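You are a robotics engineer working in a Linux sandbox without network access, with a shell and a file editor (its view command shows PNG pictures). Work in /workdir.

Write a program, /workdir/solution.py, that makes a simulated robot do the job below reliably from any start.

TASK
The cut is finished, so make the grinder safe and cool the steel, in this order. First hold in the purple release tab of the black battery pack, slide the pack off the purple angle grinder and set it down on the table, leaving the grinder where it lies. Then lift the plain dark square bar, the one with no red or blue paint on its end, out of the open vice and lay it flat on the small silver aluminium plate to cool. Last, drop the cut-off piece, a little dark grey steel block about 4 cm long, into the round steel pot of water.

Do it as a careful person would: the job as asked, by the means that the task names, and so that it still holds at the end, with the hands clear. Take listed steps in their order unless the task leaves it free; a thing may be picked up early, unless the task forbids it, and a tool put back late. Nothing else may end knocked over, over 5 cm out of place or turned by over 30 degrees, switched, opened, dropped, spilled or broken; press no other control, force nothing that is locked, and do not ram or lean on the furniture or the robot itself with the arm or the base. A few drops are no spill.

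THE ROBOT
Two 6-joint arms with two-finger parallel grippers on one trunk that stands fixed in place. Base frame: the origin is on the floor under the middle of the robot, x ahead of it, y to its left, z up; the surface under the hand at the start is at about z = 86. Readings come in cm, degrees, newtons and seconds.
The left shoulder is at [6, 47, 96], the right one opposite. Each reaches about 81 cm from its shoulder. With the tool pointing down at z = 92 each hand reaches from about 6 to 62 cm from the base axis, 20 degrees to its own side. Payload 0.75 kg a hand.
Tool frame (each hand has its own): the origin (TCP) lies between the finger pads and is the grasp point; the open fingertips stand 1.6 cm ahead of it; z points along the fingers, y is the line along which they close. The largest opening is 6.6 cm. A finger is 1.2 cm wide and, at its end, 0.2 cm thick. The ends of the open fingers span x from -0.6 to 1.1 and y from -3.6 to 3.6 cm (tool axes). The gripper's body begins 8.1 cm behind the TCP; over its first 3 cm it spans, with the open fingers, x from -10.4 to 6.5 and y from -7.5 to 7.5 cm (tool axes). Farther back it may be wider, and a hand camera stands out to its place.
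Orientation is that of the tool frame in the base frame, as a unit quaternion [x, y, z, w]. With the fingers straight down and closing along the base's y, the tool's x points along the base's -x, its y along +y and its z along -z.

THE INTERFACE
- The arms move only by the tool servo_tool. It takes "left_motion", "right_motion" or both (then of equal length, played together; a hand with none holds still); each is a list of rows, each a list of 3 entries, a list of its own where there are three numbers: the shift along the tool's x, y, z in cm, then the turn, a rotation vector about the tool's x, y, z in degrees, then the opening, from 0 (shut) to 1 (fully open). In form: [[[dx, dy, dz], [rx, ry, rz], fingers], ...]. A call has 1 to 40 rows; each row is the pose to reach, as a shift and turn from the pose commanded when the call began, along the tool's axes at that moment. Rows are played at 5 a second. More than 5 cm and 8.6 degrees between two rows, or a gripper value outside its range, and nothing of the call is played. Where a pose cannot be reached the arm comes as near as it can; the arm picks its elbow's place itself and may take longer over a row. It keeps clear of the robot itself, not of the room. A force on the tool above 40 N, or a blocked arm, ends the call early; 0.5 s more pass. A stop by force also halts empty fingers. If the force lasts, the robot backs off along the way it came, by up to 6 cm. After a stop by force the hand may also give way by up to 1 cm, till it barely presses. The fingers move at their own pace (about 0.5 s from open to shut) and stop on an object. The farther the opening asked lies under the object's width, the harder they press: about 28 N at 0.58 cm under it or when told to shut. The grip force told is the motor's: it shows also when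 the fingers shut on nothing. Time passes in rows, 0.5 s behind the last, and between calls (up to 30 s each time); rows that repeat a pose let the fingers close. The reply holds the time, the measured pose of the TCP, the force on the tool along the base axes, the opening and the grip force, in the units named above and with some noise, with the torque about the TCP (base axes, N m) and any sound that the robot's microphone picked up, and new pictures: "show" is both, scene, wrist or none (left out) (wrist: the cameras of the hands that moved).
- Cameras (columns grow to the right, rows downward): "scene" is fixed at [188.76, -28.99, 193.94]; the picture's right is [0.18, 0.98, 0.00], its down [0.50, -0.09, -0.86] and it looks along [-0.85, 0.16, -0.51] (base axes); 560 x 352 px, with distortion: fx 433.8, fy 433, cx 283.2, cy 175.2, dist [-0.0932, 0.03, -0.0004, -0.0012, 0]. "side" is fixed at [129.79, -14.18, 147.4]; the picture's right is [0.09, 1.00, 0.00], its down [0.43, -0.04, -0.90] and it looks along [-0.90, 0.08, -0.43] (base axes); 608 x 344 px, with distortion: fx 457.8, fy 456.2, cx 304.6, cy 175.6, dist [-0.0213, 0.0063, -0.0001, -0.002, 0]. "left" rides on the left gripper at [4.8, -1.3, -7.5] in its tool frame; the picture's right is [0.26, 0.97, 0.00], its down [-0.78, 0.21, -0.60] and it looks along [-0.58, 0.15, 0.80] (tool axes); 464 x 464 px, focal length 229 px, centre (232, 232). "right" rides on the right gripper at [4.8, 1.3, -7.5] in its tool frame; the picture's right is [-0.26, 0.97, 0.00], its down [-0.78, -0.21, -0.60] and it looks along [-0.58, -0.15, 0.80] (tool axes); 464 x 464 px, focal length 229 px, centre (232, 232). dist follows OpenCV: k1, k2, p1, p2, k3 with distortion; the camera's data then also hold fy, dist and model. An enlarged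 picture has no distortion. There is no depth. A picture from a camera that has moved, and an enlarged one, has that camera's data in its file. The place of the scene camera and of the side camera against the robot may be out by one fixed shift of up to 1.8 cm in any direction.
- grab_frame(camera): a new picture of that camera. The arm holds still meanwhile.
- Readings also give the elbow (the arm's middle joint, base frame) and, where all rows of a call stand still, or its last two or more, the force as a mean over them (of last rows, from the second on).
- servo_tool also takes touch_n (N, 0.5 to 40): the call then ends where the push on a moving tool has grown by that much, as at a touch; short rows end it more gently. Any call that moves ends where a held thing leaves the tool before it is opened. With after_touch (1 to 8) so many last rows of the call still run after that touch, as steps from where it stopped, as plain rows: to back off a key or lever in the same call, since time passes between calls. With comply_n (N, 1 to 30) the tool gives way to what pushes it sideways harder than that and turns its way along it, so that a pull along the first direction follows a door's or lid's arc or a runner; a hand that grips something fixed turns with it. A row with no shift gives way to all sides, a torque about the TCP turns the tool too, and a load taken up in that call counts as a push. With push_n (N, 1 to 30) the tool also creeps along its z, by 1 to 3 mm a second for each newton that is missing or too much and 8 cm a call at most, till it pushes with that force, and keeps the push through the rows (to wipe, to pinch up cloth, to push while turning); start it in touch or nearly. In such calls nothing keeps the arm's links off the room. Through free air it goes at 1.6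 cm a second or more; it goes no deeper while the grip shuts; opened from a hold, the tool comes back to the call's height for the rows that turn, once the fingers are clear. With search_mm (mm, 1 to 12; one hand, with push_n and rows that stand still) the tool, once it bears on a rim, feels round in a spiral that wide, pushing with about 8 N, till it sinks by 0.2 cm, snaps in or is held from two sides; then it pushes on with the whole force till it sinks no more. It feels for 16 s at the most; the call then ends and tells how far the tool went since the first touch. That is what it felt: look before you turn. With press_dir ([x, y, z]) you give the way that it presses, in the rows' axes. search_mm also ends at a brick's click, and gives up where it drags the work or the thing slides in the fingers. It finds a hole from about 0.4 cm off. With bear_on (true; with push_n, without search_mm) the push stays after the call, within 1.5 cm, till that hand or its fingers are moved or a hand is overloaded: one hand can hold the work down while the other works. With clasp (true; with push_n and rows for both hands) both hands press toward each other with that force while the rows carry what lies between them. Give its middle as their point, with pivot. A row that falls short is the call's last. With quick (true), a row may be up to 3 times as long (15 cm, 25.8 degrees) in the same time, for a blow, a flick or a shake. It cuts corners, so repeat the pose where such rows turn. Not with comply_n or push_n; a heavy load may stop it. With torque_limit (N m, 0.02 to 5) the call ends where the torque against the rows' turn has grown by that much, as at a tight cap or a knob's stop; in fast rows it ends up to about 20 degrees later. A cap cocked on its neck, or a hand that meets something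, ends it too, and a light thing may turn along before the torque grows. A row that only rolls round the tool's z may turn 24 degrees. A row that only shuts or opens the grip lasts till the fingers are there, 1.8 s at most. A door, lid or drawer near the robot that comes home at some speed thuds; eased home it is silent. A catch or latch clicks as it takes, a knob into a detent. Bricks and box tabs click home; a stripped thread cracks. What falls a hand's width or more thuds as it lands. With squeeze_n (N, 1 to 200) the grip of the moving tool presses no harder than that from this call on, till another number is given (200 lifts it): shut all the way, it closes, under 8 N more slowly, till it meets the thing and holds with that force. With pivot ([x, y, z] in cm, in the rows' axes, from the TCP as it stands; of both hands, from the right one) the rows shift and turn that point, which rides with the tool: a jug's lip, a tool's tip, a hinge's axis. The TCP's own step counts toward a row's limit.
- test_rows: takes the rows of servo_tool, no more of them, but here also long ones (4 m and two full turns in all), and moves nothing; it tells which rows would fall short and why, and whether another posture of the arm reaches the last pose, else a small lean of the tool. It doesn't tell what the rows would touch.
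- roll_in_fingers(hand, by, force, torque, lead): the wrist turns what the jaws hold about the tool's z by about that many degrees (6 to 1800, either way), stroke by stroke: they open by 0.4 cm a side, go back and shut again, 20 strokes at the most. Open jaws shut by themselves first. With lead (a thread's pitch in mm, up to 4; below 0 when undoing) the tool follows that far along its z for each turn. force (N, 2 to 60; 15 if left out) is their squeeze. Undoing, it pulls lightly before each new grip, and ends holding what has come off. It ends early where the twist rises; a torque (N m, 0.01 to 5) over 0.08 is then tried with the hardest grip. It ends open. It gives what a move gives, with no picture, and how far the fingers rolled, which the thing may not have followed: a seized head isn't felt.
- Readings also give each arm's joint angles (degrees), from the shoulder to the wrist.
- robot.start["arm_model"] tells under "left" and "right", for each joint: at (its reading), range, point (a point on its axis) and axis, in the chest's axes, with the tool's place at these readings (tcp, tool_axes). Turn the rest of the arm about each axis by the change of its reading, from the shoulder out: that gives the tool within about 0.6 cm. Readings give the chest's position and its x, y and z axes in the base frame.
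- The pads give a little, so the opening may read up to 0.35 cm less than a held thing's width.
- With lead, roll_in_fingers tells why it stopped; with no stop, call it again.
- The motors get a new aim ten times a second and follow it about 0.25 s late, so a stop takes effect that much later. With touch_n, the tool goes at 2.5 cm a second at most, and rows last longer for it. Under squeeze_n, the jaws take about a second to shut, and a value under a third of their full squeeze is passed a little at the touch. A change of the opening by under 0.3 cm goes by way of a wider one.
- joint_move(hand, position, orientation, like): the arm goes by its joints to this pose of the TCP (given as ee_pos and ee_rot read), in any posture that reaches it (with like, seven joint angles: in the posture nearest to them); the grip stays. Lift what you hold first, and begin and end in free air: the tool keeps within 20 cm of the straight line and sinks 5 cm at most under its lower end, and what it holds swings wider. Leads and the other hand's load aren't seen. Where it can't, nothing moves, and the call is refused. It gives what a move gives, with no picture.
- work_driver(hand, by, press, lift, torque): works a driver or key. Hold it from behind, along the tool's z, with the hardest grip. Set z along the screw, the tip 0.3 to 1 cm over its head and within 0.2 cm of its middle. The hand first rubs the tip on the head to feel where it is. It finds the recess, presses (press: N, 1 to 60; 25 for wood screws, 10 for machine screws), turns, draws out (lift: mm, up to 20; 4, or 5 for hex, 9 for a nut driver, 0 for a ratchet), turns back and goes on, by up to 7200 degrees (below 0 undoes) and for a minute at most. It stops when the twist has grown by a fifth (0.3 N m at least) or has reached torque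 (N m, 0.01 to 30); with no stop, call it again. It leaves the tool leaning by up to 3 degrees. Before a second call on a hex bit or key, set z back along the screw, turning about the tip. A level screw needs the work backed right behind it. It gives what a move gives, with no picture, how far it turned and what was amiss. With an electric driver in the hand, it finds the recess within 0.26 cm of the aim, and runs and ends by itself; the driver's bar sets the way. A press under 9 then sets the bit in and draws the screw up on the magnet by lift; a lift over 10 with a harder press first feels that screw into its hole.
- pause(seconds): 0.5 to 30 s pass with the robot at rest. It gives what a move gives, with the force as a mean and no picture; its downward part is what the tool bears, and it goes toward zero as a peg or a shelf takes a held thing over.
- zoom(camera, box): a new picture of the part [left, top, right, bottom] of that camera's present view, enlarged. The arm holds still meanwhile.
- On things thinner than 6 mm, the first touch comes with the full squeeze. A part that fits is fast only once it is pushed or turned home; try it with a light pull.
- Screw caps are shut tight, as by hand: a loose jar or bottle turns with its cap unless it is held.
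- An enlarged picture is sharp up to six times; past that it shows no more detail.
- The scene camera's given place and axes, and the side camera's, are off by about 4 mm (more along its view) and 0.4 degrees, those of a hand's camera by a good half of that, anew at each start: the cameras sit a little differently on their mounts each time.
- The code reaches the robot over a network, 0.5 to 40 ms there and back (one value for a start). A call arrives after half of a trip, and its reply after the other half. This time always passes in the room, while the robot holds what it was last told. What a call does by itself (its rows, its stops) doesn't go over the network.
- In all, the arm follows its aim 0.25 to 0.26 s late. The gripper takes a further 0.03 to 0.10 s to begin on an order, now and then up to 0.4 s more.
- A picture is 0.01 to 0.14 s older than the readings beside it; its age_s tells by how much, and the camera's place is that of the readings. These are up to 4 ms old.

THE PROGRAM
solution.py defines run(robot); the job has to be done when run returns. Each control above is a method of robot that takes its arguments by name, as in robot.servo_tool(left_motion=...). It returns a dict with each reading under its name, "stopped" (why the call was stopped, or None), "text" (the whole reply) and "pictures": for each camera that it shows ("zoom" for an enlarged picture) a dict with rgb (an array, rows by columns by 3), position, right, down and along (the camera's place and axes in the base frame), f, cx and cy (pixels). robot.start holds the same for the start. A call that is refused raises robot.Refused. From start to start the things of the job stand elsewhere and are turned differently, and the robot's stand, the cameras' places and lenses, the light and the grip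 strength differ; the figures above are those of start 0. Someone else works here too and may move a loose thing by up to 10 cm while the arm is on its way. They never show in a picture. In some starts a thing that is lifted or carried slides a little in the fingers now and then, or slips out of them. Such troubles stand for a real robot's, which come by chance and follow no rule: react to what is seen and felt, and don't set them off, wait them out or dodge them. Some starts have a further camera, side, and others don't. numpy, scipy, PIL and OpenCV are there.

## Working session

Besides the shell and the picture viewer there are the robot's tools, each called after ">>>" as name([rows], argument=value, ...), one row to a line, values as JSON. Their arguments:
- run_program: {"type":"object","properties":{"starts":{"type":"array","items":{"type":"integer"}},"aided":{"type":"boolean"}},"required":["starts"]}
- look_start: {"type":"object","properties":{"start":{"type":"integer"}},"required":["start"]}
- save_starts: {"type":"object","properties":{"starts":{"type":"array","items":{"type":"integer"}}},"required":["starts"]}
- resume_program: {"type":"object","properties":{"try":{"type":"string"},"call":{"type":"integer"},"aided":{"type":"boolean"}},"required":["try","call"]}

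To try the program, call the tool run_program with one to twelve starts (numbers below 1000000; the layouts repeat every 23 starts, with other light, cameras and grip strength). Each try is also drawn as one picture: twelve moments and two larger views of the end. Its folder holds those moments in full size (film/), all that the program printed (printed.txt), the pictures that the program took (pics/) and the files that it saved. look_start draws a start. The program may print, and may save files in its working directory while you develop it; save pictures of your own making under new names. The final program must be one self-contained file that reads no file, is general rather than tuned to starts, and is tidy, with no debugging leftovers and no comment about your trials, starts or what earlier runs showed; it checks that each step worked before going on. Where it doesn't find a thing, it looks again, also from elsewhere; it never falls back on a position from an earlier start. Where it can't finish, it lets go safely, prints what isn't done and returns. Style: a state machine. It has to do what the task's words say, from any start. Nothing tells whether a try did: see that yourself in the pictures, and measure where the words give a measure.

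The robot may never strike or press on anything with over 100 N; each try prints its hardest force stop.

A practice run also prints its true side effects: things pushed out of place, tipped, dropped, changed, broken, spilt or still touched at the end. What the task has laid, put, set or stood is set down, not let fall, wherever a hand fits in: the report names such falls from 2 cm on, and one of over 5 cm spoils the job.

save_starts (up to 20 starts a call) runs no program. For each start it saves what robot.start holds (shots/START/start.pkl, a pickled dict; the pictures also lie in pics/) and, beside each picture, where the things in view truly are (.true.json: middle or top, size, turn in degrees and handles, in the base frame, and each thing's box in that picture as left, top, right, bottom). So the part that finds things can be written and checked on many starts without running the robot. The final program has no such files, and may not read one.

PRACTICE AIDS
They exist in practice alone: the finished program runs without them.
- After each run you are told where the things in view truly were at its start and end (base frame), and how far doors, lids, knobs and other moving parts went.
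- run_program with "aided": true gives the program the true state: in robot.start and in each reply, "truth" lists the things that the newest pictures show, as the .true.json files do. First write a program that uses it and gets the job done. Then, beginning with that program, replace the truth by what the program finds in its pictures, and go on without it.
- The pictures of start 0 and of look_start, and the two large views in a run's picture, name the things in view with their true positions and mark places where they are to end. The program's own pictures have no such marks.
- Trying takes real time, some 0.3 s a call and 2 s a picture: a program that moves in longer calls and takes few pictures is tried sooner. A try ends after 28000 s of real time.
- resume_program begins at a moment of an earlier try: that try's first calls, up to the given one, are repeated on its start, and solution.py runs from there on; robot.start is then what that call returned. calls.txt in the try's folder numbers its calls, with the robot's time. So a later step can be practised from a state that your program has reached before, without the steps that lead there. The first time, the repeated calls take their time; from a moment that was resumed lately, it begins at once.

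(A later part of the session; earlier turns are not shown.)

```bash
cd /workdir; mkdir -p v; cat > mont.py <<'E'
import sys,cv2,numpy as np
def mont(files,out,cols,scale=1.0):
    ims=[cv2.imread(f) if isinstance(f,str) else f for f in files]
    h=max(i.shape[0] for i in ims); w=max(i.shape[1] for i in ims)
    rows=(len(ims)+cols-1)//cols
    M=np.zeros((rows*h,cols*w,3),np.uint8)
    for k,i in enumerate(ims):
        M[k//cols*h:k//cols*h+i.shape[0],k%cols*w:k%cols*w+i.shape[1]]=i
    if scale!=1: M=cv2.resize(M,None,fx=scale,fy=scale,interpolation=cv2.INTER_CUBIC if scale>1 else cv2.INTER_AREA)
    cv2.imwrite(out,M)
if __name__=='__main__':
    mont(sys.argv[4:],sys.argv[1],int(sys.argv[2]),float(sys.argv[3]))
E
python3 mont.py v/a.png 3 1 $(for i in 0 1 2 3 4 5 6 7 8 9 10 11; do echo shots/$i/pics/000_scene.png; done)
```

```text
(no output)
```

View /workdir/v/a.png

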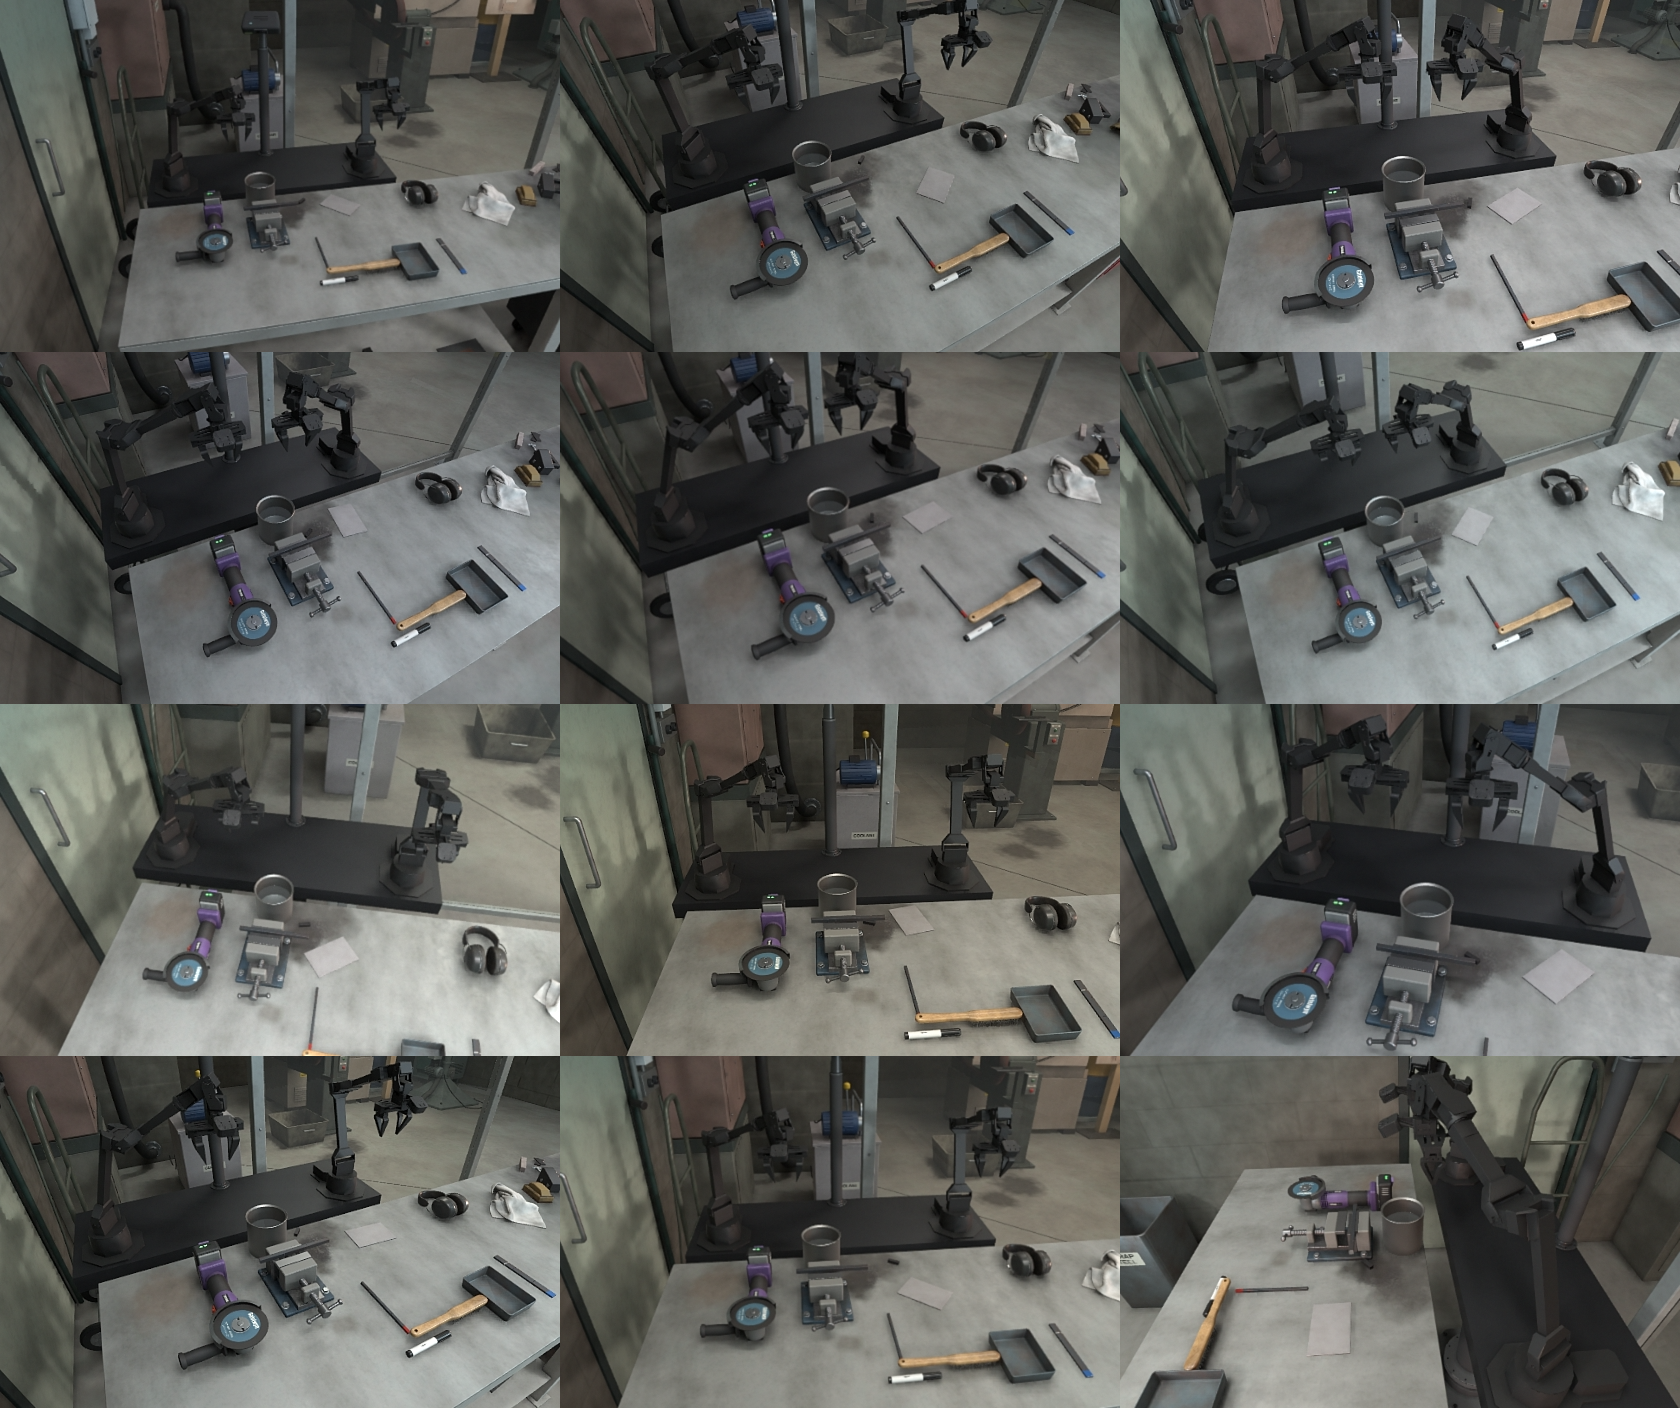

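```bash
cd /workdir; cat > solution.py <<'E'
import numpy as np, cv2
from scipy.spatial.transform import Rotation as Rot

def proj(p,X):
    d=np.array(X)-p['position']; z=d@p['along']
    return np.array([p['cx']+p['f']*(d@p['right'])/z, p['cy']+p['f']*(d@p['down'])/z])
def run(robot):
    s=robot.start
    T={t['name']:t for t in s['truth']}
    print([a for a in dir(robot) if not a.startswith('_')])
    for cam in ('scene','side','right'):
        for n,h in (('battery pack',16),('angle grinder',30),('square steel bar',22)):
            p=s['pictures'][cam]
            c=proj(p,T[n]['centre']); r=h*.6*p['f']/np.linalg.norm(np.array(T[n]['centre'])-p['position'])
            z=robot.zoom(camera=cam,box=[int(max(0,c[0]-r)),int(max(0,c[1]-r)),int(c[0]+r),int(c[1]+r)])
            q=z['pictures']['zoom']
            print(cam,n,q['rgb'].shape,{k:v for k,v in q.items() if k!='rgb'}, z.keys())
E
```

```text
(no output)
```

>>> run_program(starts=[11], aided=true)

```text
start 11: the program ran to its end; ended at 0 s after 9 calls; force stops 0; side effects: none; picture: runs/003_start11/film.png
truly, at the start (base frame, cm): angle grinder middle [52.4, -24.7, 90.8], turned 0.0 degrees; square steel bar middle [47.6, 2.5, 95.1], turned 90.0 degrees; aluminium coupon middle [52.6, 30.9, 86.2], turned 92.0 degrees; steel sample middle [43.9, 9.5, 86.6], turned -50.0 degrees; quench pot middle [33.0, 0.0, 92.5], turned 90.0 degrees; battery release tab middle [35.5, -20.5, 96.2], turned to -0.0 degrees (shut 0.0, open 14.0); battery pack middle [38.3, -20.5, 92.1], turned 0.0 degrees; vice jaw middle [54.0, 0.0, 92.5], slid to 3.0 (shut 0.0, open 3.2)
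truly, at the end (base frame, cm): angle grinder middle [52.4, -24.7, 90.8], turned 0.0 degrees; square steel bar middle [47.6, 2.5, 95.1], turned 90.0 degrees; aluminium coupon middle [52.6, 30.9, 86.2], turned 92.0 degrees; steel sample middle [43.9, 9.5, 86.6], turned -50.0 degrees; quench pot middle [33.0, 0.0, 92.5], turned 90.0 degrees; battery release tab middle [35.5, -20.5, 96.2], turned to -0.0 degrees (shut 0.0, open 14.0); battery pack middle [38.3, -20.5, 92.1], turned 0.0 degrees; vice jaw middle [54.0, 0.0, 92.5], slid to 3.0 (shut 0.0, open 3.2)
truly, parts that move: battery release tab turns from 0 (shut) to 14 (open) degrees: -0 at the start, -0 to -0 on the way, -0 at the end; vice jaw slides from 0 (shut) to 32 (open) mm: 30 at the start, 30 to 30 on the way, 30 at the end; grinder switch slides from 0 (shut) to 12 (open) mm: 0 at the start, 0 to 0 on the way, 0 at the end
 array([-0.9984,  0.0564,  0.    ]), 'down': array([ 0.0358,  0.6335, -0.7729]), 'along': array([-0.0436, -0.7717, -0.6345]), 'f': 1318.6, 'cx': 476.5, 'cy': 171.7, 'age_s': 0.023} dict_keys(['stopped', 'text', '3.85 times; it has an f, cx and cy of its own', 'truth', 'pictures'])
side battery pack (346, 608, 3) {'position': array([ 88.59, 114.67, 141.49]), 'right': array([-0.9287,  0.3707,  0.    ]), 'down': array([ 0.1171,  0.2933, -0.9488]), 'along': array([-0.3517, -0.8812, -0.3158]), 'f': 2718.9, 'cx': 366.9, 'cy': 152.4, 'age_s': 0.025} dict_keys(['stopped', 'text', '5.94 times; it has an f, cx and cy of its own', 'truth', 'pictures'])
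side angle grinder (346, 608, 3) {'position': array([ 88.59, 114.67, 141.49]), 'right': array([-0.9287,  0.3707,  0.    ]), 'down': array([ 0.1171,  0.2933, -0.9488]), 'along': array([-0.3517, -0.8812, -0.3158]), 'f': 1458.7, 'cx': 477.9, 'cy': 145.9, 'age_s': 0.045} dict_keys(['stopped', 'text', '3.19 times; it has an f, cx and cy of its own', 'truth', 'pictures'])
side square steel bar (346, 608, 3) {'position': array([ 88.59, 114.67, 141.49]), 'right': array([-0.9287,  0.3707,  0.    ]), 'down': array([ 0.1171,  0.2933, -0.9488]), 'along': array([-0.3517, -0.8812, -0.3158]), 'f': 1675.5, 'cx': 351.8, 'cy': 90.2, 'age_s': 0.032} dict_keys(['stopped', 'text', '3.66 times; it has an f, cx and cy of its own', 'truth', 'pictures'])
right battery pack (464, 464, 3) {'position': array([ 21.65, -10.85, 125.17]), 'right': array([ 0.2561,  0.9666, -0.0102]), 'down': array([ 0.7786, -0.2   ,  0.5948]), 'along': array([ 0.5729, -0.1603, -0.8038]), 'f': 922.2, 'cx': 351.0, 'cy': 351.0, 'age_s': 0.035} dict_keys(['stopped', 'text', '4.03 times; it has an f, cx and cy of its own', 'truth', 'pictures'])
right angle grinder (464, 464, 3) {'position': array([ 21.65, -10.85, 125.17]), 'right': array([ 0.2561,  0.9666, -0.0102]), 'down': array([ 0.7786, -0.2   ,  0.5948]), 'along': array([ 0.5729, -0.1603, -0.8038]), 'f': 620.2, 'cx': 301.2, 'cy': 152.0, 'age_s': 0.022} dict_keys(['stopped', 'text', '2.71 times; it has an f, cx and cy of its own', 'truth', 'pictures'])
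right square steel bar (464, 464, 3) {'position': array([ 21.65, -10.85, 125.17]), 'right': array([ 0.2561,  0.9666, -0.0102]), 'down': array([ 0.7786, -0.2   ,  0.5948]), 'along': array([ 0.5729, -0.1603, -0.8038]), 'f': 736.5, 'cx': -161.1, 'cy': 241.7, 'age_s': 0.042} dict_keys(['stopped', 'text', '3.22 times; it has an f, cx and cy of its own', 'truth', 'pictures'])
```

```bash
cd /workdir; ls -R runs/003_start11; cat runs/003_start11/calls.txt; head -c 1500 runs/003_start11/printed.txt; python3 mont.py v/a.png 3 1 $(ls runs/003_start11/pics/*zoom*.png)
```

```text
runs/003_start11:
calls.txt
film
film.png
pics
printed.txt
solution.py

runs/003_start11/film:
00_0s.png
01_0s.png
02_0s.png
03_0s.png
04_0s.png
05_0s.png
06_0s.png
07_0s.png
08_0s.png
09_0s.png
10_0s.png
11_0s.png

runs/003_start11/pics:
000_left.json
000_left.png
000_right.json
000_right.png
000_scene.json
000_scene.png
000_side.json
000_side.png
001_zoom.json
001_zoom.png
002_zoom.json
002_zoom.png
003_zoom.json
003_zoom.png
004_zoom.json
004_zoom.png
005_zoom.json
005_zoom.png
006_zoom.json
006_zoom.png
007_zoom.json
007_zoom.png
008_zoom.json
008_zoom.png
009_zoom.json
009_zoom.png
1 0.1 s zoom
2 0.1 s zoom
3 0.1 s zoom
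4 0.1 s zoom
5 0.1 s zoom
6 0.2 s zoom
7 0.2 s zoom
8 0.2 s zoom
9 0.2 s zoom
['Refused', 'start']
scene battery pack (350, 560, 3) {'position': array([ 37.31,  80.12, 158.71]), 'right': array([-0.9984,  0.0564,  0.    ]), 'down': array([ 0.0358,  0.6335, -0.7729]), 'along': array([-0.0436, -0.7717, -0.6345]), 'f': 2204.0, 'cx': 407.2, 'cy': 402.6, 'age_s': 0.049} dict_keys(['stopped', 'text', '6.44 times; it has an f, cx and cy of its own', 'truth', 'pictures'])
scene angle grinder (350, 560, 3) {'position': array([ 37.31,  80.12, 158.71]), 'right': array([-0.9984,  0.0564,  0.    ]), 'down': array([ 0.0358,  0.6335, -0.7729]), 'along': array([-0.0436, -0.7717, -0.6345]), 'f': 1204.3, 'cx': 490.8, 'cy': 307.9, 'age_s': 0.036} dict_keys(['stopped', 'text', '3.52 times; it has an f, cx and cy of its own', 'truth', 'pictures'])
scene square steel bar (350, 560, 3) {'position': array([ 37.31,  80.12, 158.71]), 'right': array([-0.9984,  0.0564,  0.    ]), 'down': array([ 0.0358,  0.6335, -0.7729]), 'along': array([-0.0436, -0.7717, -0.6345]), 'f': 1318.6, 'cx': 476.5, 'cy': 171.7, 'age_s': 0.023} dict_keys(['stopped', 'text', '3.85 times; it has an f, cx and cy of its own', 'truth', 'pictures'])
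side battery pack (346, 608, 3) {'position': array([ 88.59, 114.67, 141.49]), 'right': array([-0.9287,  0.3707,  0.    ]), 'down': array([ 0.1171,  0.2933, -0.9488]), 'along': array([-0.3517, -0.8812, -0.3158]), 'f': 2718.9, 'cx': 366.9, 'cy': 152.4, 'age_s': 0.025} dict_keys(['stopped', 'text', '5.94 times; it has an f, cx and cy of its own', 'truth', 'pictures'])
```

View /workdir/v/a.png

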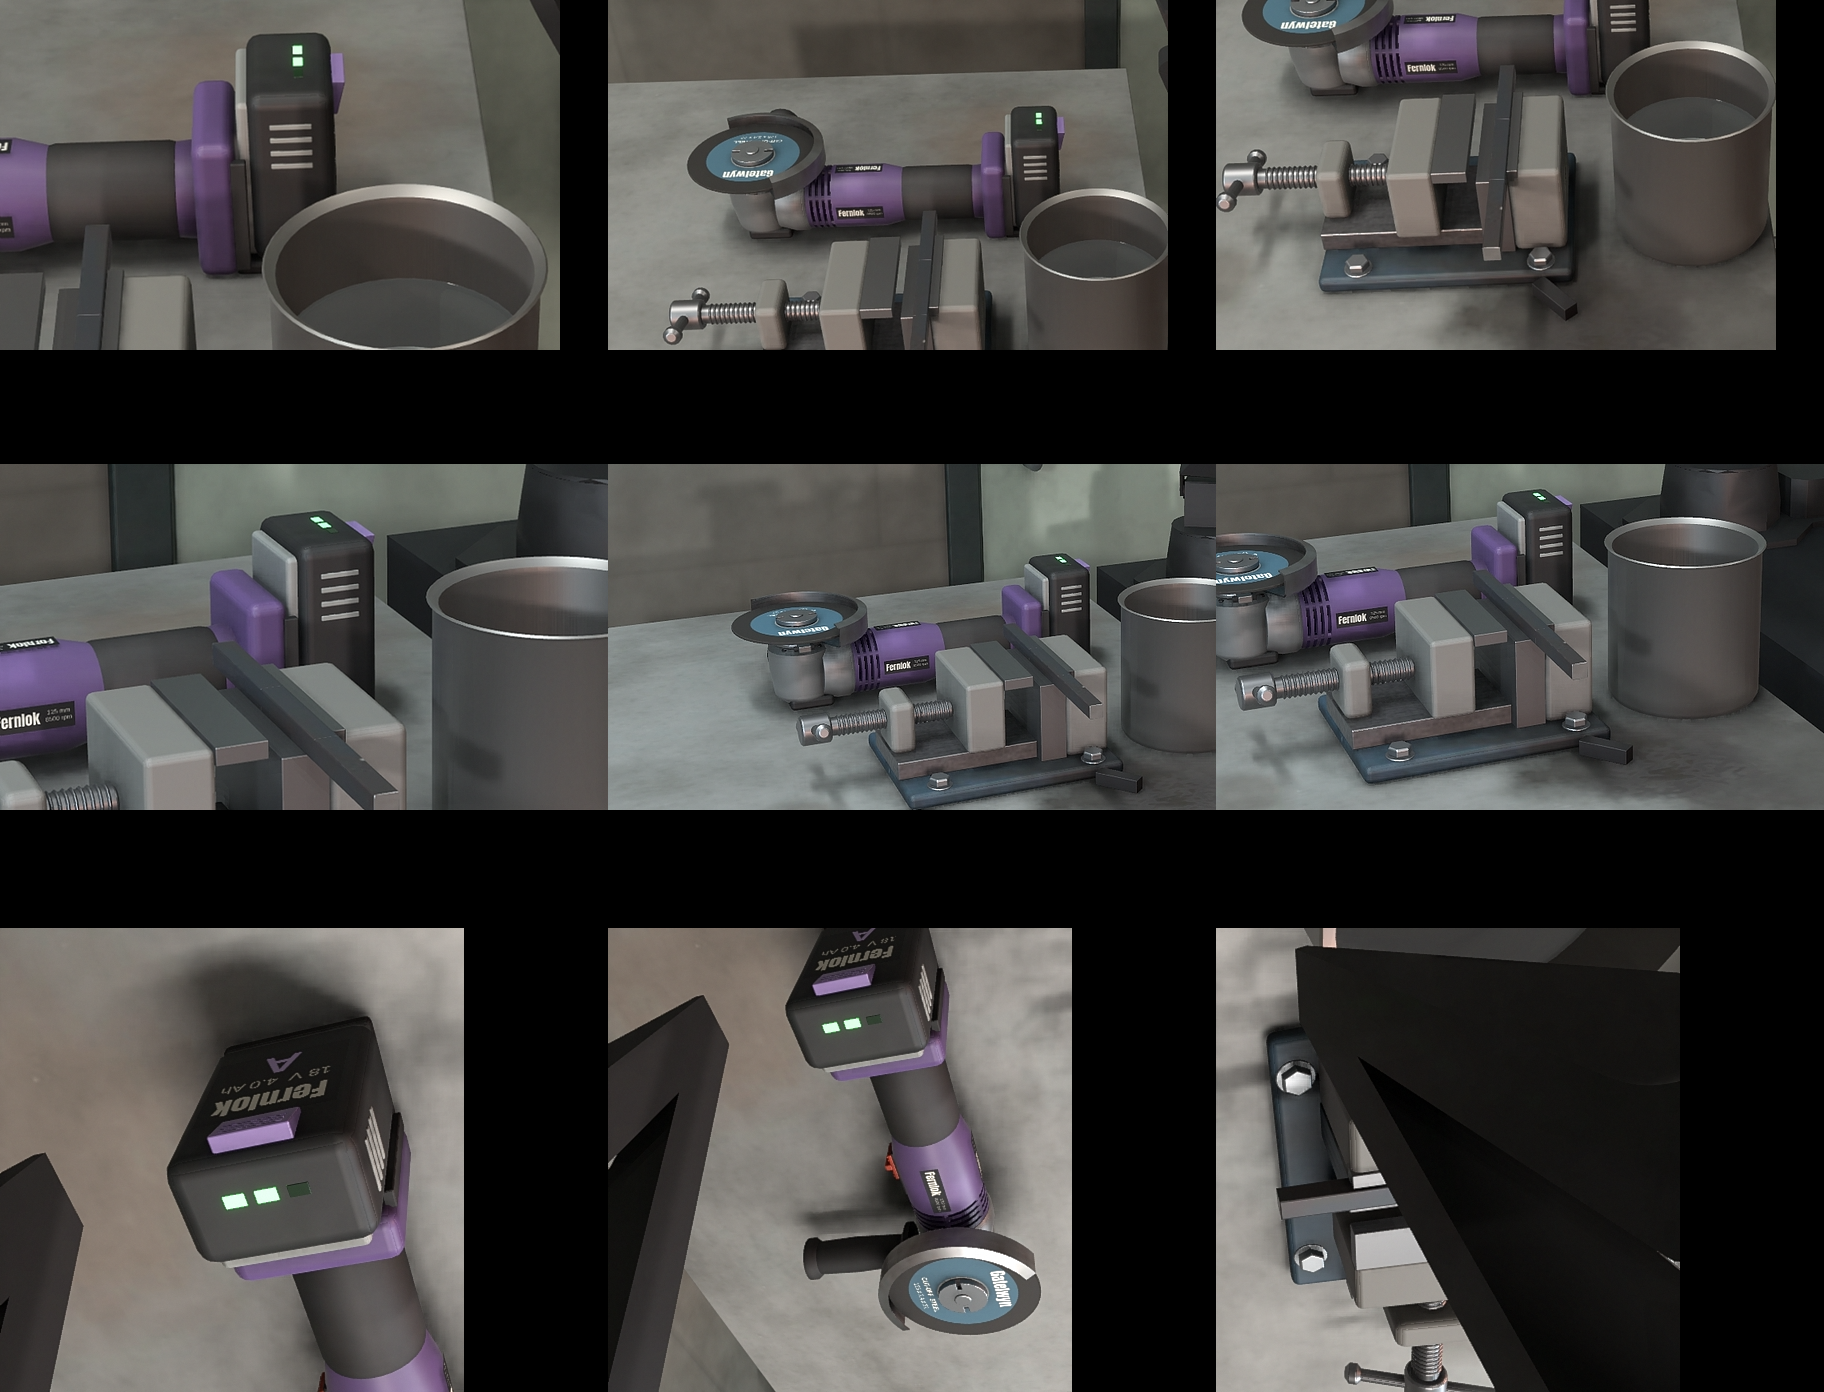

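```bash
cd /workdir; cat > explib.py <<'E'
import numpy as np, cv2, pickle
from scipy.spatial.transform import Rotation as Rot
np.set_printoptions(precision=2,suppress=True,linewidth=200)
DOWN=np.diag([-1.,1,-1])
def rz(a): return Rot.from_euler('z',a,degrees=True).as_matrix()
def rx(a): return Rot.from_euler('x',a,degrees=True).as_matrix()
def ry(a): return Rot.from_euler('y',a,degrees=True).as_matrix()
def proj(p,X):
    d=np.array(X)-p['position']; z=d@p['along']
    return np.array([p['cx']+p['f']*(d@p['right'])/z, p['cy']+p['f']*(d@p['down'])/z])
class Bot:
    def __init__(s,robot):
        s.r=robot; s.last=dict(robot.start); s.log=[]; s.open={'left':1.,'right':1.}
        s.T={t['name']:t for t in robot.start.get('truth',[])}
    def upd(s,o):
        s.last.update(o); return o
    def pose(s,h):
        return np.array(s.last[h+'_ee_pos']),Rot.from_quat(s.last[h+'_ee_rot']).as_matrix()
    def step(s,h,dp,dR=None,op=None,v=2.5,w=6,hold=2,**kw):
        p,R=s.pose(h)
        if op is not None: s.open[h]=op
        d=R.T@np.array(dp,float); rv=np.zeros(3) if dR is None else Rot.from_matrix(R.T@dR@R).as_rotvec(degrees=True)
        n=int(max(1,np.ceil(np.linalg.norm(d)/v),np.ceil(np.linalg.norm(rv)/w)))
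        n=min(n,40-hold)
        rows=[[list(d*k/n),list(rv*k/n),s.open[h]] for k in list(range(1,n+1))+[n]*hold]
        return s.upd(s.r.servo_tool(**{h+'_motion':rows},**kw))
    def go(s,h,P,Rt,op=None,it=1,verbose=True,**kw):
        for i in range(it):
            p,R=s.pose(h)
            o=s.step(h,np.array(P)-p,Rt@R.T,op,**kw)
            p,R=s.pose(h)
            if verbose: print('go',h,np.array(P,float),'err',p-P,Rot.from_matrix(R@Rt.T).as_rotvec(degrees=True),'F',o[h+'_contact_force'],'q',o[h+'_joint angles'],o['stopped'])
        return o
    def rec(s,tag,pic):
        s.log.append(dict(tag=tag,pic=pic,read={k:v for k,v in s.last.items() if k not in('pictures',)}))
        return pic
    def shot(s,cam,tag=''):
        o=s.upd(s.r.grab_frame(camera=cam)); return s.rec(tag,o['pictures'][cam])
    def zoom(s,cam,box,tag=''):
        o=s.upd(s.r.zoom(camera=cam,box=[int(b) for b in box])); return s.rec(tag,o['pictures']['zoom'])
    def save(s): pickle.dump(s.log,open('log.pkl','wb'))
E
cat > e1.py <<'E'
def run(robot):
    b=Bot(robot)
    bat=np.array(b.T['battery pack']['centre']); top=bat+[-0.2,0,5.25]
    try:
        b.go('right',top+[0,0,20],DOWN,it=2); b.shot('right')
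        b.go('right',top+[0,0,12],rz(90)@DOWN,it=2); b.shot('right')
        b.go('right',top+[0,0,7],rz(90)@DOWN,it=2); b.shot('right')
        b.go('right',top+[0,0,4],rz(90)@DOWN,it=2); b.shot('right')
        b.go('right',top+[0,0,12],DOWN,it=2); b.shot('right')
        b.go('right',top+[0,0,12],rz(-90)@DOWN,it=2); b.shot('right')
        b.go('right',top+[0,0,7],rz(-90)@DOWN,it=2); b.shot('right')
        b.go('right',top+[0,0,4],rz(-90)@DOWN,it=2); o=b.shot('right')
        print(b.last['text'])
        b.go('right',top+[0,0,12],rz(-90)@DOWN,op=0,it=1); b.shot('right')
        print(b.last['text'])
    finally: b.save()
E
cat explib.py e1.py > solution.py
```

```text
(no output)
```

>>> run_program(starts=[0], aided=true)

```text
start 0: the program ran to its end; ended at 30 s after 26 calls; force stops 0; side effects: none; picture: runs/004_start0/film.png
truly, at the start (base frame, cm): angle grinder middle [52.4, -34.7, 90.8], turned 0.0 degrees; square steel bar middle [47.6, -7.5, 95.1], turned 90.0 degrees; aluminium coupon middle [39.6, 24.0, 86.2], turned 44.0 degrees; steel sample middle [34.1, 8.0, 86.6], turned -49.0 degrees; quench pot middle [33.0, -10.0, 92.5], turned 90.0 degrees; battery release tab middle [35.5, -30.5, 96.2], turned to -0.0 degrees (shut 0.0, open 14.0); battery pack middle [38.3, -30.5, 92.1], turned 0.0 degrees; ear defenders middle [40.0, 60.0, 90.1], turned 90.0 degrees; vice jaw middle [54.0, -10.0, 92.5], slid to 3.0 (shut 0.0, open 3.2); cut-off disc middle [65.4, -30.5, 94.3], turned to 0.0 degrees (shut 0.0, open 360.0); vice screw handle middle [65.0, -10.0, 91.6], turned to 2700.0 degrees (shut 0.0, open 2880.0)
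truly, at the end (base frame, cm): angle grinder middle [52.4, -34.7, 90.8], turned 0.0 degrees; square steel bar middle [47.6, -7.5, 95.1], turned 90.0 degrees; aluminium coupon middle [39.6, 24.0, 86.2], turned 44.0 degrees; steel sample middle [34.1, 8.0, 86.6], turned -49.0 degrees; quench pot middle [33.0, -10.0, 92.5], turned 90.0 degrees; battery release tab middle [35.5, -30.5, 96.2], turned to -0.0 degrees (shut 0.0, open 14.0); battery pack middle [38.3, -30.5, 92.1], turned 0.0 degrees; grinder switch middle [54.6, -33.9, 89.6], slid to 0.0 (shut 0.0, open 1.2); vice jaw middle [54.0, -10.0, 92.5], slid to 3.0 (shut 0.0, open 3.2); cut-off disc middle [65.4, -30.5, 94.3], turned to 0.0 degrees (shut 0.0, open 360.0); ear defenders middle [40.0, 60.0, 90.1], turned 90.0 degrees; vice screw handle middle [65.0, -10.0, 91.6], turned to 2700.0 degrees (shut 0.0, open 2880.0)
truly, parts that move: battery release tab turns from 0 (shut) to 14 (open) degrees: -0 at the start, -0 to -0 on the way, -0 at the end; vice jaw slides from 0 (shut) to 32 (open) mm: 30 at the start, 30 to 30 on the way, 30 at the end; cut-off disc turns from 0 (shut) to 360 (open) degrees: 0 at the start, 0 to 0 on the way, 0 at the end; vice screw handle turns from 0 (shut) to 2880 (open) degrees: 2700 at the start, 2700 to 2700 on the way, 2700 at the end; grinder switch slides from 0 (shut) to 12 (open) mm: 0 at the start, 0 to 0 on the way, 0 at the end
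go right [ 38.1  -30.5  117.35] err [ 0.21  0.04 -0.52] [-0.34  1.15 -0.23] F [-0.2, 1.0, -2.2] q [27.0, 6.0, 0.0, 61.3, 0.2, 114.0, 27.2] None
go right [ 38.1  -30.5  117.35] err [ 0.28  0.06 -0.38] [0.11 0.57 0.11] F [2.6, 1.2, -3.7] q [26.9, 5.7, 0.0, 61.3, 0.4, 113.5, 26.9] None
go right [ 38.1  -30.5  109.35] err [-0.03  0.05  0.36] [-0.   -0.65  0.  ] F [15.2, 8.4, 9.1] q [27.4, 0.4, 0.0, 82.5, -0.3, 96.7, -62.7] None
go right [ 38.1  -30.5  109.35] err [-0.02  0.03  0.13] [ 0.41 -0.24 -0.16] F [10.9, 6.9, 5.7] q [27.2, 0.4, 0.0, 83.0, 0.2, 96.2, -62.8] None
go right [ 38.1  -30.5  104.35] err [-0.02  0.02  0.03] [ 0.24 -0.08  0.4 ] F [13.3, 7.6, 6.2] q [27.2, 0.2, 0.0, 92.9, 0.1, 86.8, -63.2] None
go right [ 38.1  -30.5  104.35] err [ 0.02 -0.11  0.01] [-0.16 -0.16 -0.16] F [9.2, 4.2, 2.5] q [27.2, 0.2, 0.0, 92.9, -0.3, 86.8, -62.8] None
go right [ 38.1  -30.5  101.35] err [-0.04 -0.06  0.57] [ 0.24 -0.73  0.  ] F [6.9, 3.3, 6.5] q [27.3, 0.2, 0.0, 97.7, -0.2, 81.4, -62.7] None
go right [ 38.1  -30.5  101.35] err [-0.06  0.02  0.34] [ 0.32 -0.49  0.  ] F [-0.6, -0.7, 2.7] q [27.3, 0.4, 0.0, 97.8, 0.0, 81.2, -62.7] None
go right [ 38.1  -30.5  109.35] err [-0.17 -0.08 -0.55] [-0.46  0.57  0.34] F [-14.1, -7.3, -11.1] q [27.3, 0.7, 0.0, 83.9, -0.1, 96.2, 26.9] None
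go right [ 38.1  -30.5  109.35] err [0.03 0.05 0.03] [0. 0. 0.] F [-13.1, -7.0, -10.6] q [27.2, 0.7, 0.0, 82.7, 0.0, 96.6, 27.2] None
go right [ 38.1  -30.5  109.35] err [0.09 0.05 0.08] [ 0.    0.   -0.16] F [-1.1, -0.9, -0.8] q [27.2, 0.9, 0.0, 82.5, 0.0, 96.7, 117.3] None
go right [ 38.1  -30.5  109.35] err [0.09 0.05 0.07] [ 0.    0.   -0.16] F [-1.4, -1.6, 0.2] q [27.2, 0.9, 0.0, 82.5, 0.0, 96.7, 117.3] None
go right [ 38.1  -30.5  104.35] err [ 0.11  0.08 -0.17] [-0.24  0.24 -0.08] F [9.0, 5.6, 7.3] q [27.3, 0.9, 0.0, 92.5, 0.0, 87.0, 117.3] None
go right [ 38.1  -30.5  104.35] err [ 0.07  0.08 -0.29] [-0.24  0.4  -0.08] F [9.5, 5.8, 5.5] q [27.2, 0.8, 0.0, 92.8, 0.1, 86.8, 117.3] None
go right [ 38.1  -30.5  101.35] err [-0.03 -0.16 -0.15] [0.08 0.24 0.4 ] F [13.3, 6.6, 4.6] q [26.9, 0.8, 0.0, 98.2, 0.2, 81.0, 116.4] None
go right [ 38.1  -30.5  101.35] err [-0.11 -0.02 -0.12] [ 0.08  0.08 -0.08] F [5.5, 1.7, -1.6] q [27.1, 0.8, 0.0, 98.2, 0.2, 81.0, 117.2] None
taken
go right [ 38.1  -30.5  109.35] err [-0.06 -0.05 -0.37] [-0.    0.49 -0.16] F [-3.1, -2.1, -10.7] q [27.1, 0.7, 0.0, 83.5, 0.2, 96.2, 117.3] None
taken
```

```bash
cd /workdir; ls runs/004_start0 runs/004_start0/pics; python3 mont.py v/a.png 3 1 $(ls runs/004_start0/pics/*right.png | tail -9)
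```

```text
runs/004_start0:
calls.txt
film
film.png
log.pkl
pics
printed.txt
solution.py

runs/004_start0/pics:
000_left.json
000_left.png
000_right.json
000_right.png
000_scene.json
000_scene.png
000_side.json
000_side.png
003_right.json
003_right.png
007_right.json
007_right.png
010_right.json
010_right.png
014_right.json
014_right.png
018_right.json
018_right.png
022_right.json
022_right.png
025_right.json
025_right.png
029_right.json
029_right.png
031_right.json
031_right.png
```

View /workdir/v/a.png

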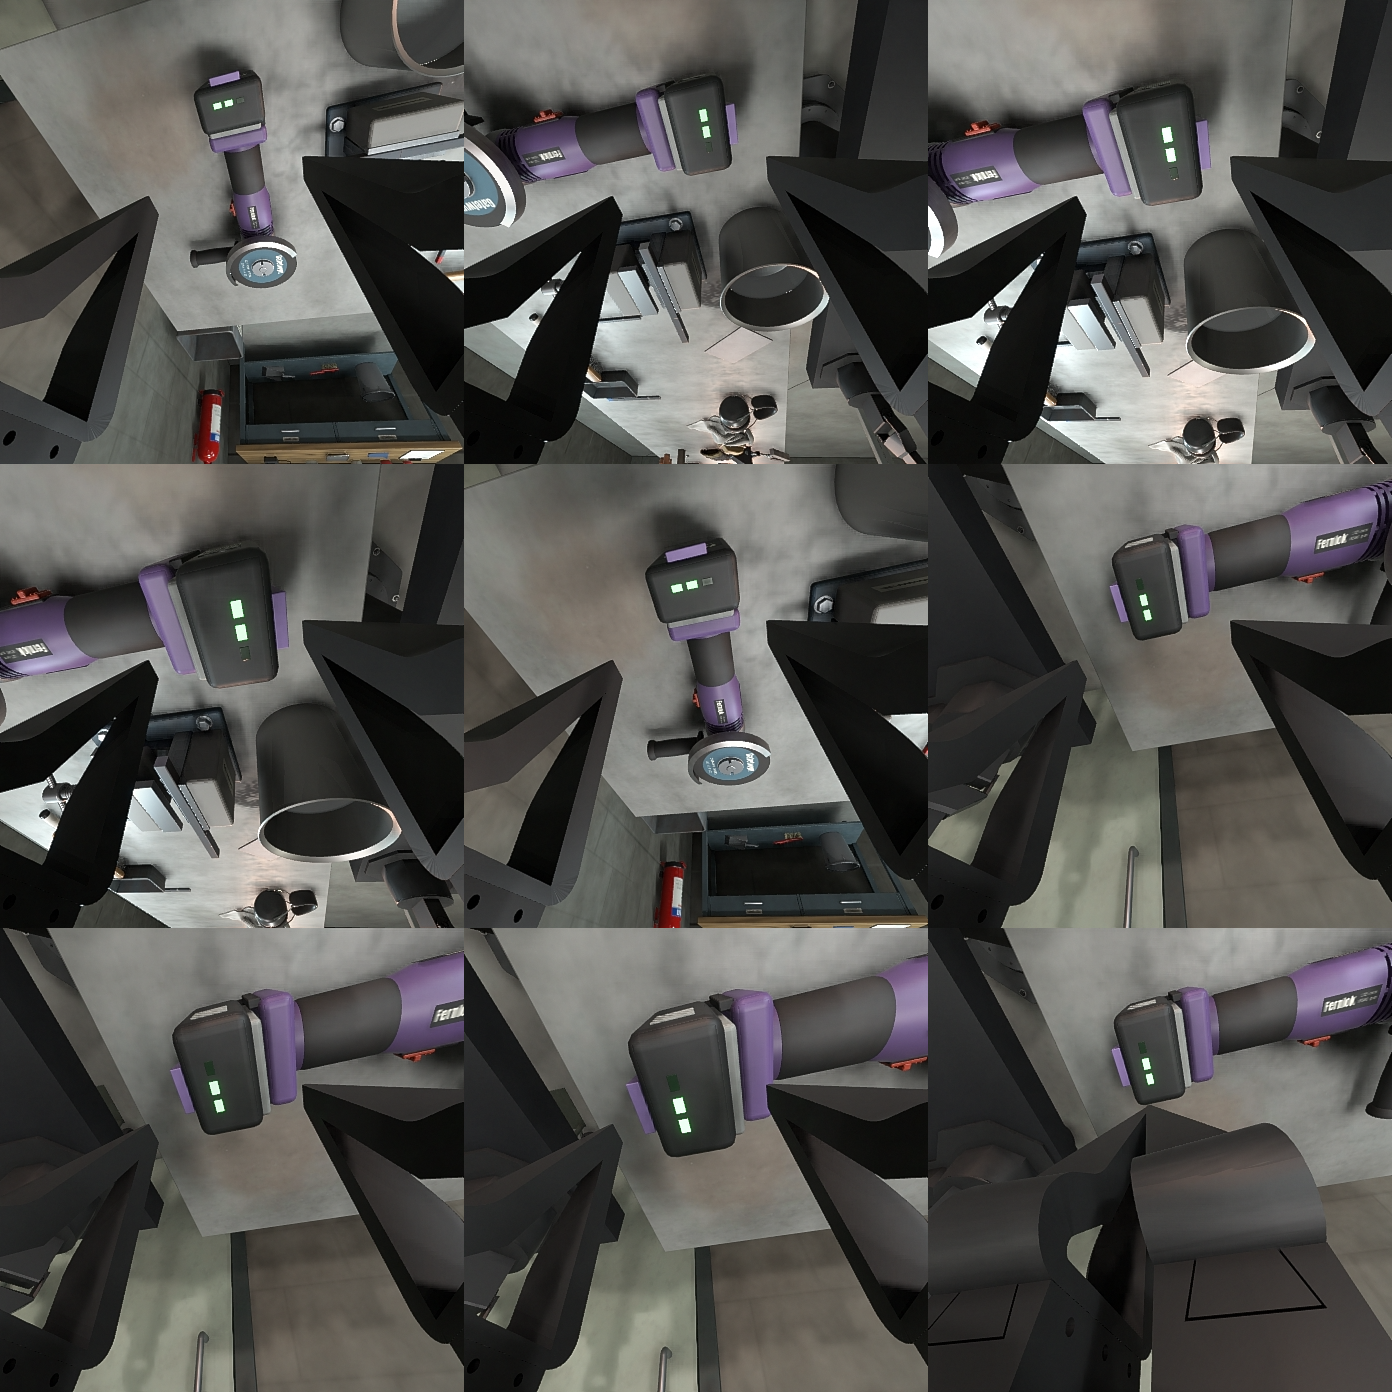

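```bash
cd /workdir; cat > e2.py <<'E'
def run(robot):
    b=Bot(robot)
    T={k:np.array(v['centre']) for k,v in b.T.items()}
    bar=T['square steel bar']; pot=T['quench pot']; pl=T['aluminium coupon']; sm=T['steel sample']; bat=T['battery pack']
    def zat(cam,p,X,h,tag=''):
        c=proj(p,X); r=h*.5*p['f']/np.linalg.norm(np.array(X)-p['position'])
        H,W=p['rgb'].shape[:2]
        box=[max(0,c[0]-r),max(0,c[1]-r),min(W,c[0]+r),min(H,c[1]+r)]
        if box[2]-box[0]>20 and box[3]-box[1]>20: b.zoom(cam,box,tag)
    try:
        for c in('scene','side','left','right'): b.rec('start',robot.start['pictures'][c])
        # right arm
        for P,R in [([28,-25,112],DOWN),([35,-20,110],rz(45)@DOWN),([38,-22,108],rz(90)@DOWN),([45,-22,106],rz(90)@rx(0)@DOWN),([45,-30,108],rz(90)@DOWN),([36,-14,108],rz(20)@DOWN),([42,-12,106],rz(20)@ry(-15)@DOWN),([30,-47,115],DOWN)]:
            b.go('right',P,R,it=1); p=b.shot('right','r'); zat('right',p,bar,20,'rz')
        for P,R in [([32,30,115],DOWN),([36,20,110],DOWN),([36,15,108],rz(-45)@DOWN),([36,10,108],rz(-90)@DOWN),([45,12,106],rx(-25)@rz(-90)@DOWN),([47.6,4,104],rx(-45)@rz(-90)@DOWN),([47.6,10,106],rx(-35)@rz(-90)@DOWN),([42,15,108],DOWN),([42,15,108],rz(80)@DOWN),([47.6,10,106],rx(-35)@rz(90)@DOWN),([47.6,3,102],rx(-40)@rz(90)@DOWN)]:
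            b.go('left',P,R,it=1); p=b.shot('left','l'); zat('left',p,bar,20,'lz')
        for c in('scene','side'):
            zat(c,robot.start['pictures'][c],np.array([47.6,9,108]),36,'grip')
    finally: b.save()
E
cat explib.py e2.py > solution.py
```

```text
(no output)
```

>>> run_program(starts=[0], aided=true)

```text
start 0: the program ran to its end; ended at 46 s after 55 calls; force stops 0; side effects: none; picture: runs/005_start0/film.png
truly, at the start (base frame, cm): angle grinder middle [52.4, -34.7, 90.8], turned 0.0 degrees; square steel bar middle [47.6, -7.5, 95.1], turned 90.0 degrees; aluminium coupon middle [39.6, 24.0, 86.2], turned 44.0 degrees; steel sample middle [34.1, 8.0, 86.6], turned -49.0 degrees; quench pot middle [33.0, -10.0, 92.5], turned 90.0 degrees; battery release tab middle [35.5, -30.5, 96.2], turned to -0.0 degrees (shut 0.0, open 14.0); battery pack middle [38.3, -30.5, 92.1], turned 0.0 degrees; ear defenders middle [40.0, 60.0, 90.1], turned 90.0 degrees; vice jaw middle [54.0, -10.0, 92.5], slid to 3.0 (shut 0.0, open 3.2); cut-off disc middle [65.4, -30.5, 94.3], turned to 0.0 degrees (shut 0.0, open 360.0); vice screw handle middle [65.0, -10.0, 91.6], turned to 2700.0 degrees (shut 0.0, open 2880.0)
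truly, at the end (base frame, cm): angle grinder middle [52.4, -34.7, 90.8], turned 0.0 degrees; square steel bar middle [47.6, -7.5, 95.1], turned 90.0 degrees; aluminium coupon middle [39.6, 24.0, 86.2], turned 44.0 degrees; steel sample middle [34.1, 8.0, 86.6], turned -49.0 degrees; quench pot middle [33.0, -10.0, 92.5], turned 90.0 degrees; vice jaw middle [54.0, -10.0, 92.5], slid to 3.0 (shut 0.0, open 3.2); vice screw handle middle [65.0, -10.0, 91.6], turned to 2700.0 degrees (shut 0.0, open 2880.0); battery release tab middle [35.5, -30.5, 96.2], turned to -0.0 degrees (shut 0.0, open 14.0); thin steel bar middle [70.0, 8.0, 86.4], turned 180.0 degrees; battery pack middle [38.3, -30.5, 92.1], turned 0.0 degrees; cut-off disc middle [65.4, -30.5, 94.3], turned to 0.0 degrees (shut 0.0, open 360.0); marker pen middle [85.0, 10.0, 86.9], turned 90.0 degrees; wire brush middle [82.0, 19.7, 88.0], turned 90.0 degrees
truly, parts that move: battery release tab turns from 0 (shut) to 14 (open) degrees: -0 at the start, -0 to -0 on the way, -0 at the end; vice jaw slides from 0 (shut) to 32 (open) mm: 30 at the start, 30 to 30 on the way, 30 at the end; cut-off disc turns from 0 (shut) to 360 (open) degrees: 0 at the start, 0 to 0 on the way, 0 at the end; vice screw handle turns from 0 (shut) to 2880 (open) degrees: 2700 at the start, 2700 to 2700 on the way, 2700 at the end; grinder switch slides from 0 (shut) to 12 (open) mm: 0 at the start, 0 to 0 on the way, 0 at the end
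20. 110.] err [-0.33 -0.48  0.7 ] [ 0.82 -0.78 -0.08] F [-13.3, -11.1, -10.0] q [42.7, 6.3, 0.0, 73.2, 0.1, 99.5, -2.2] None
go right [ 38. -22. 108.] err [0.15 0.06 0.43] [ 0.24 -0.24 -0.16] F [-2.5, 0.2, 3.7] q [37.9, 9.7, 0.0, 73.0, 0.0, 97.1, -51.9] None
go right [ 45. -22. 106.] err [ 0.03  0.03 -0.41] [-0.08  0.41 -0.16] F [-20.0, -11.9, -11.6] q [32.6, 22.1, 0.0, 60.3, 0.1, 98.1, -57.3] None
go right [ 45. -30. 108.] err [ 0.65  0.35 -1.14] [-0.32  0.97  0.08] F [21.3, 9.0, 5.2] q [23.6, 15.7, 0.0, 67.4, 0.1, 97.9, -66.5] None
go right [ 36. -14. 108.] err [-0.79 -0.44  1.05] [ 0.14 -0.79  0.17] F [-13.3, -16.3, -12.9] q [48.3, 16.2, 0.0, 62.5, -0.5, 100.6, 28.0] None
go right [ 42. -12. 106.] err [0.04 0.08 0.29] [ 0.41 -0.22  0.14] F [-0.6, 0.1, 4.6] q [46.8, 19.6, 0.0, 64.1, -6.6, 82.6, 26.8] None
go right [ 30. -47. 115.] err [ 0.31  0.05 -0.79] [ 0.    1.03 -0.23] F [2.5, 0.4, -7.9] q [0.1, -19.3, 0.0, 94.0, 0.0, 106.3, 0.3] None
go left [ 32.  30. 115.] err [-0.21  0.07 -0.2 ] [0.46 0.46 0.11] F [-9.6, 8.4, -9.9] q [33.4, -7.0, 0.0, 81.0, -0.1, 106.7, 33.3] None
go left [ 36.  20. 110.] err [-0.06 -0.06  0.05] [ 0.34 -0.23 -0.11] F [-11.1, 11.2, -9.6] q [42.3, 9.6, 0.0, 69.9, -0.4, 100.6, 42.0] None
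go left [ 36.  15. 108.] err [0.24 0.13 0.15] [ 0.08 -0.41  0.33] F [-14.2, 15.5, -11.1] q [46.7, 16.7, 0.0, 63.6, -0.3, 99.6, 1.9] None
go left [ 36.  10. 108.] err [ 0.14 -0.2  -0.08] [ 0.16  0.   -0.08] F [-16.0, 20.2, -14.1] q [51.0, 27.0, 0.0, 47.7, -0.1, 105.3, -39.2] None
go left [ 45.  12. 106.] err [ 0.23 -0.3  -1.16] [ 0.92  1.17 -0.34] F [17.6, -12.6, 8.1] q [34.4, 25.2, 0.0, 60.2, 20.6, 82.1, -56.3] None
go left [ 47.6   4.  104. ] err [-0.22  0.4   1.57] [-0.88 -1.19  0.32] F [-1.5, 1.9, 4.2] q [34.6, 29.1, 0.0, 60.6, 39.7, 65.3, -64.6] None
go left [ 47.6  10.  106. ] err [ 0.13 -0.42 -2.4 ] [ 0.69  2.01 -0.38] F [-2.9, 1.9, -9.8] q [31.7, 29.2, 0.0, 59.3, 30.8, 75.7, -61.5] None
go left [ 42.  15. 108.] err [-0.39  0.37  1.87] [-1.15 -1.95 -0.11] F [-18.6, 17.0, -15.1] q [41.8, 25.7, 0.0, 46.1, -0.6, 106.0, 41.5] None
go left [ 42.  15. 108.] err [-0.03 -0.1   0.19] [-0.07  0.09 -0.14] F [-7.4, 5.0, -2.0] q [41.7, 28.2, 0.0, 45.2, 0.1, 106.5, 121.6] None
go left [ 47.6  10.  106. ] err [ 0.43 -0.03 -1.05] [1.03 0.69 0.29] F [16.8, -10.4, 7.7] q [31.5, 28.4, 0.0, 57.9, 29.6, 76.5, 119.4] None
go left [ 47.6   3.  102. ] err [-0.16  0.18  0.88] [-0.13 -0.53  0.19] F [-18.9, 15.2, -4.9] q [36.8, 33.7, 0.0, 55.3, 33.6, 67.7, 120.2] None
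```

```bash
cd /workdir; cat > showlog.py <<'E'
import sys,pickle,cv2,numpy as np
from mont import mont
L=pickle.load(open(sys.argv[1]+'/log.pkl','rb'))
tags=sys.argv[2].split(',')
ims=[]
for i,e in enumerate(L):
    if e['tag'] in tags or str(i) in tags:
        im=np.ascontiguousarray(e['pic']['rgb'][...,::-1]); cv2.putText(im,f"{i} {e['tag']}",(5,18),0,.6,(0,255,255),2); ims.append(im)
mont(ims,'v/a.png',int(sys.argv[3]),float(sys.argv[4]) if len(sys.argv)>4 else 1)
E
python3 showlog.py runs/005_start0 l,grip 4 0.8; cp v/a.png v/b.png; python3 showlog.py runs/005_start0 lz,rz 4 0.9
```

```text
(no output)
```

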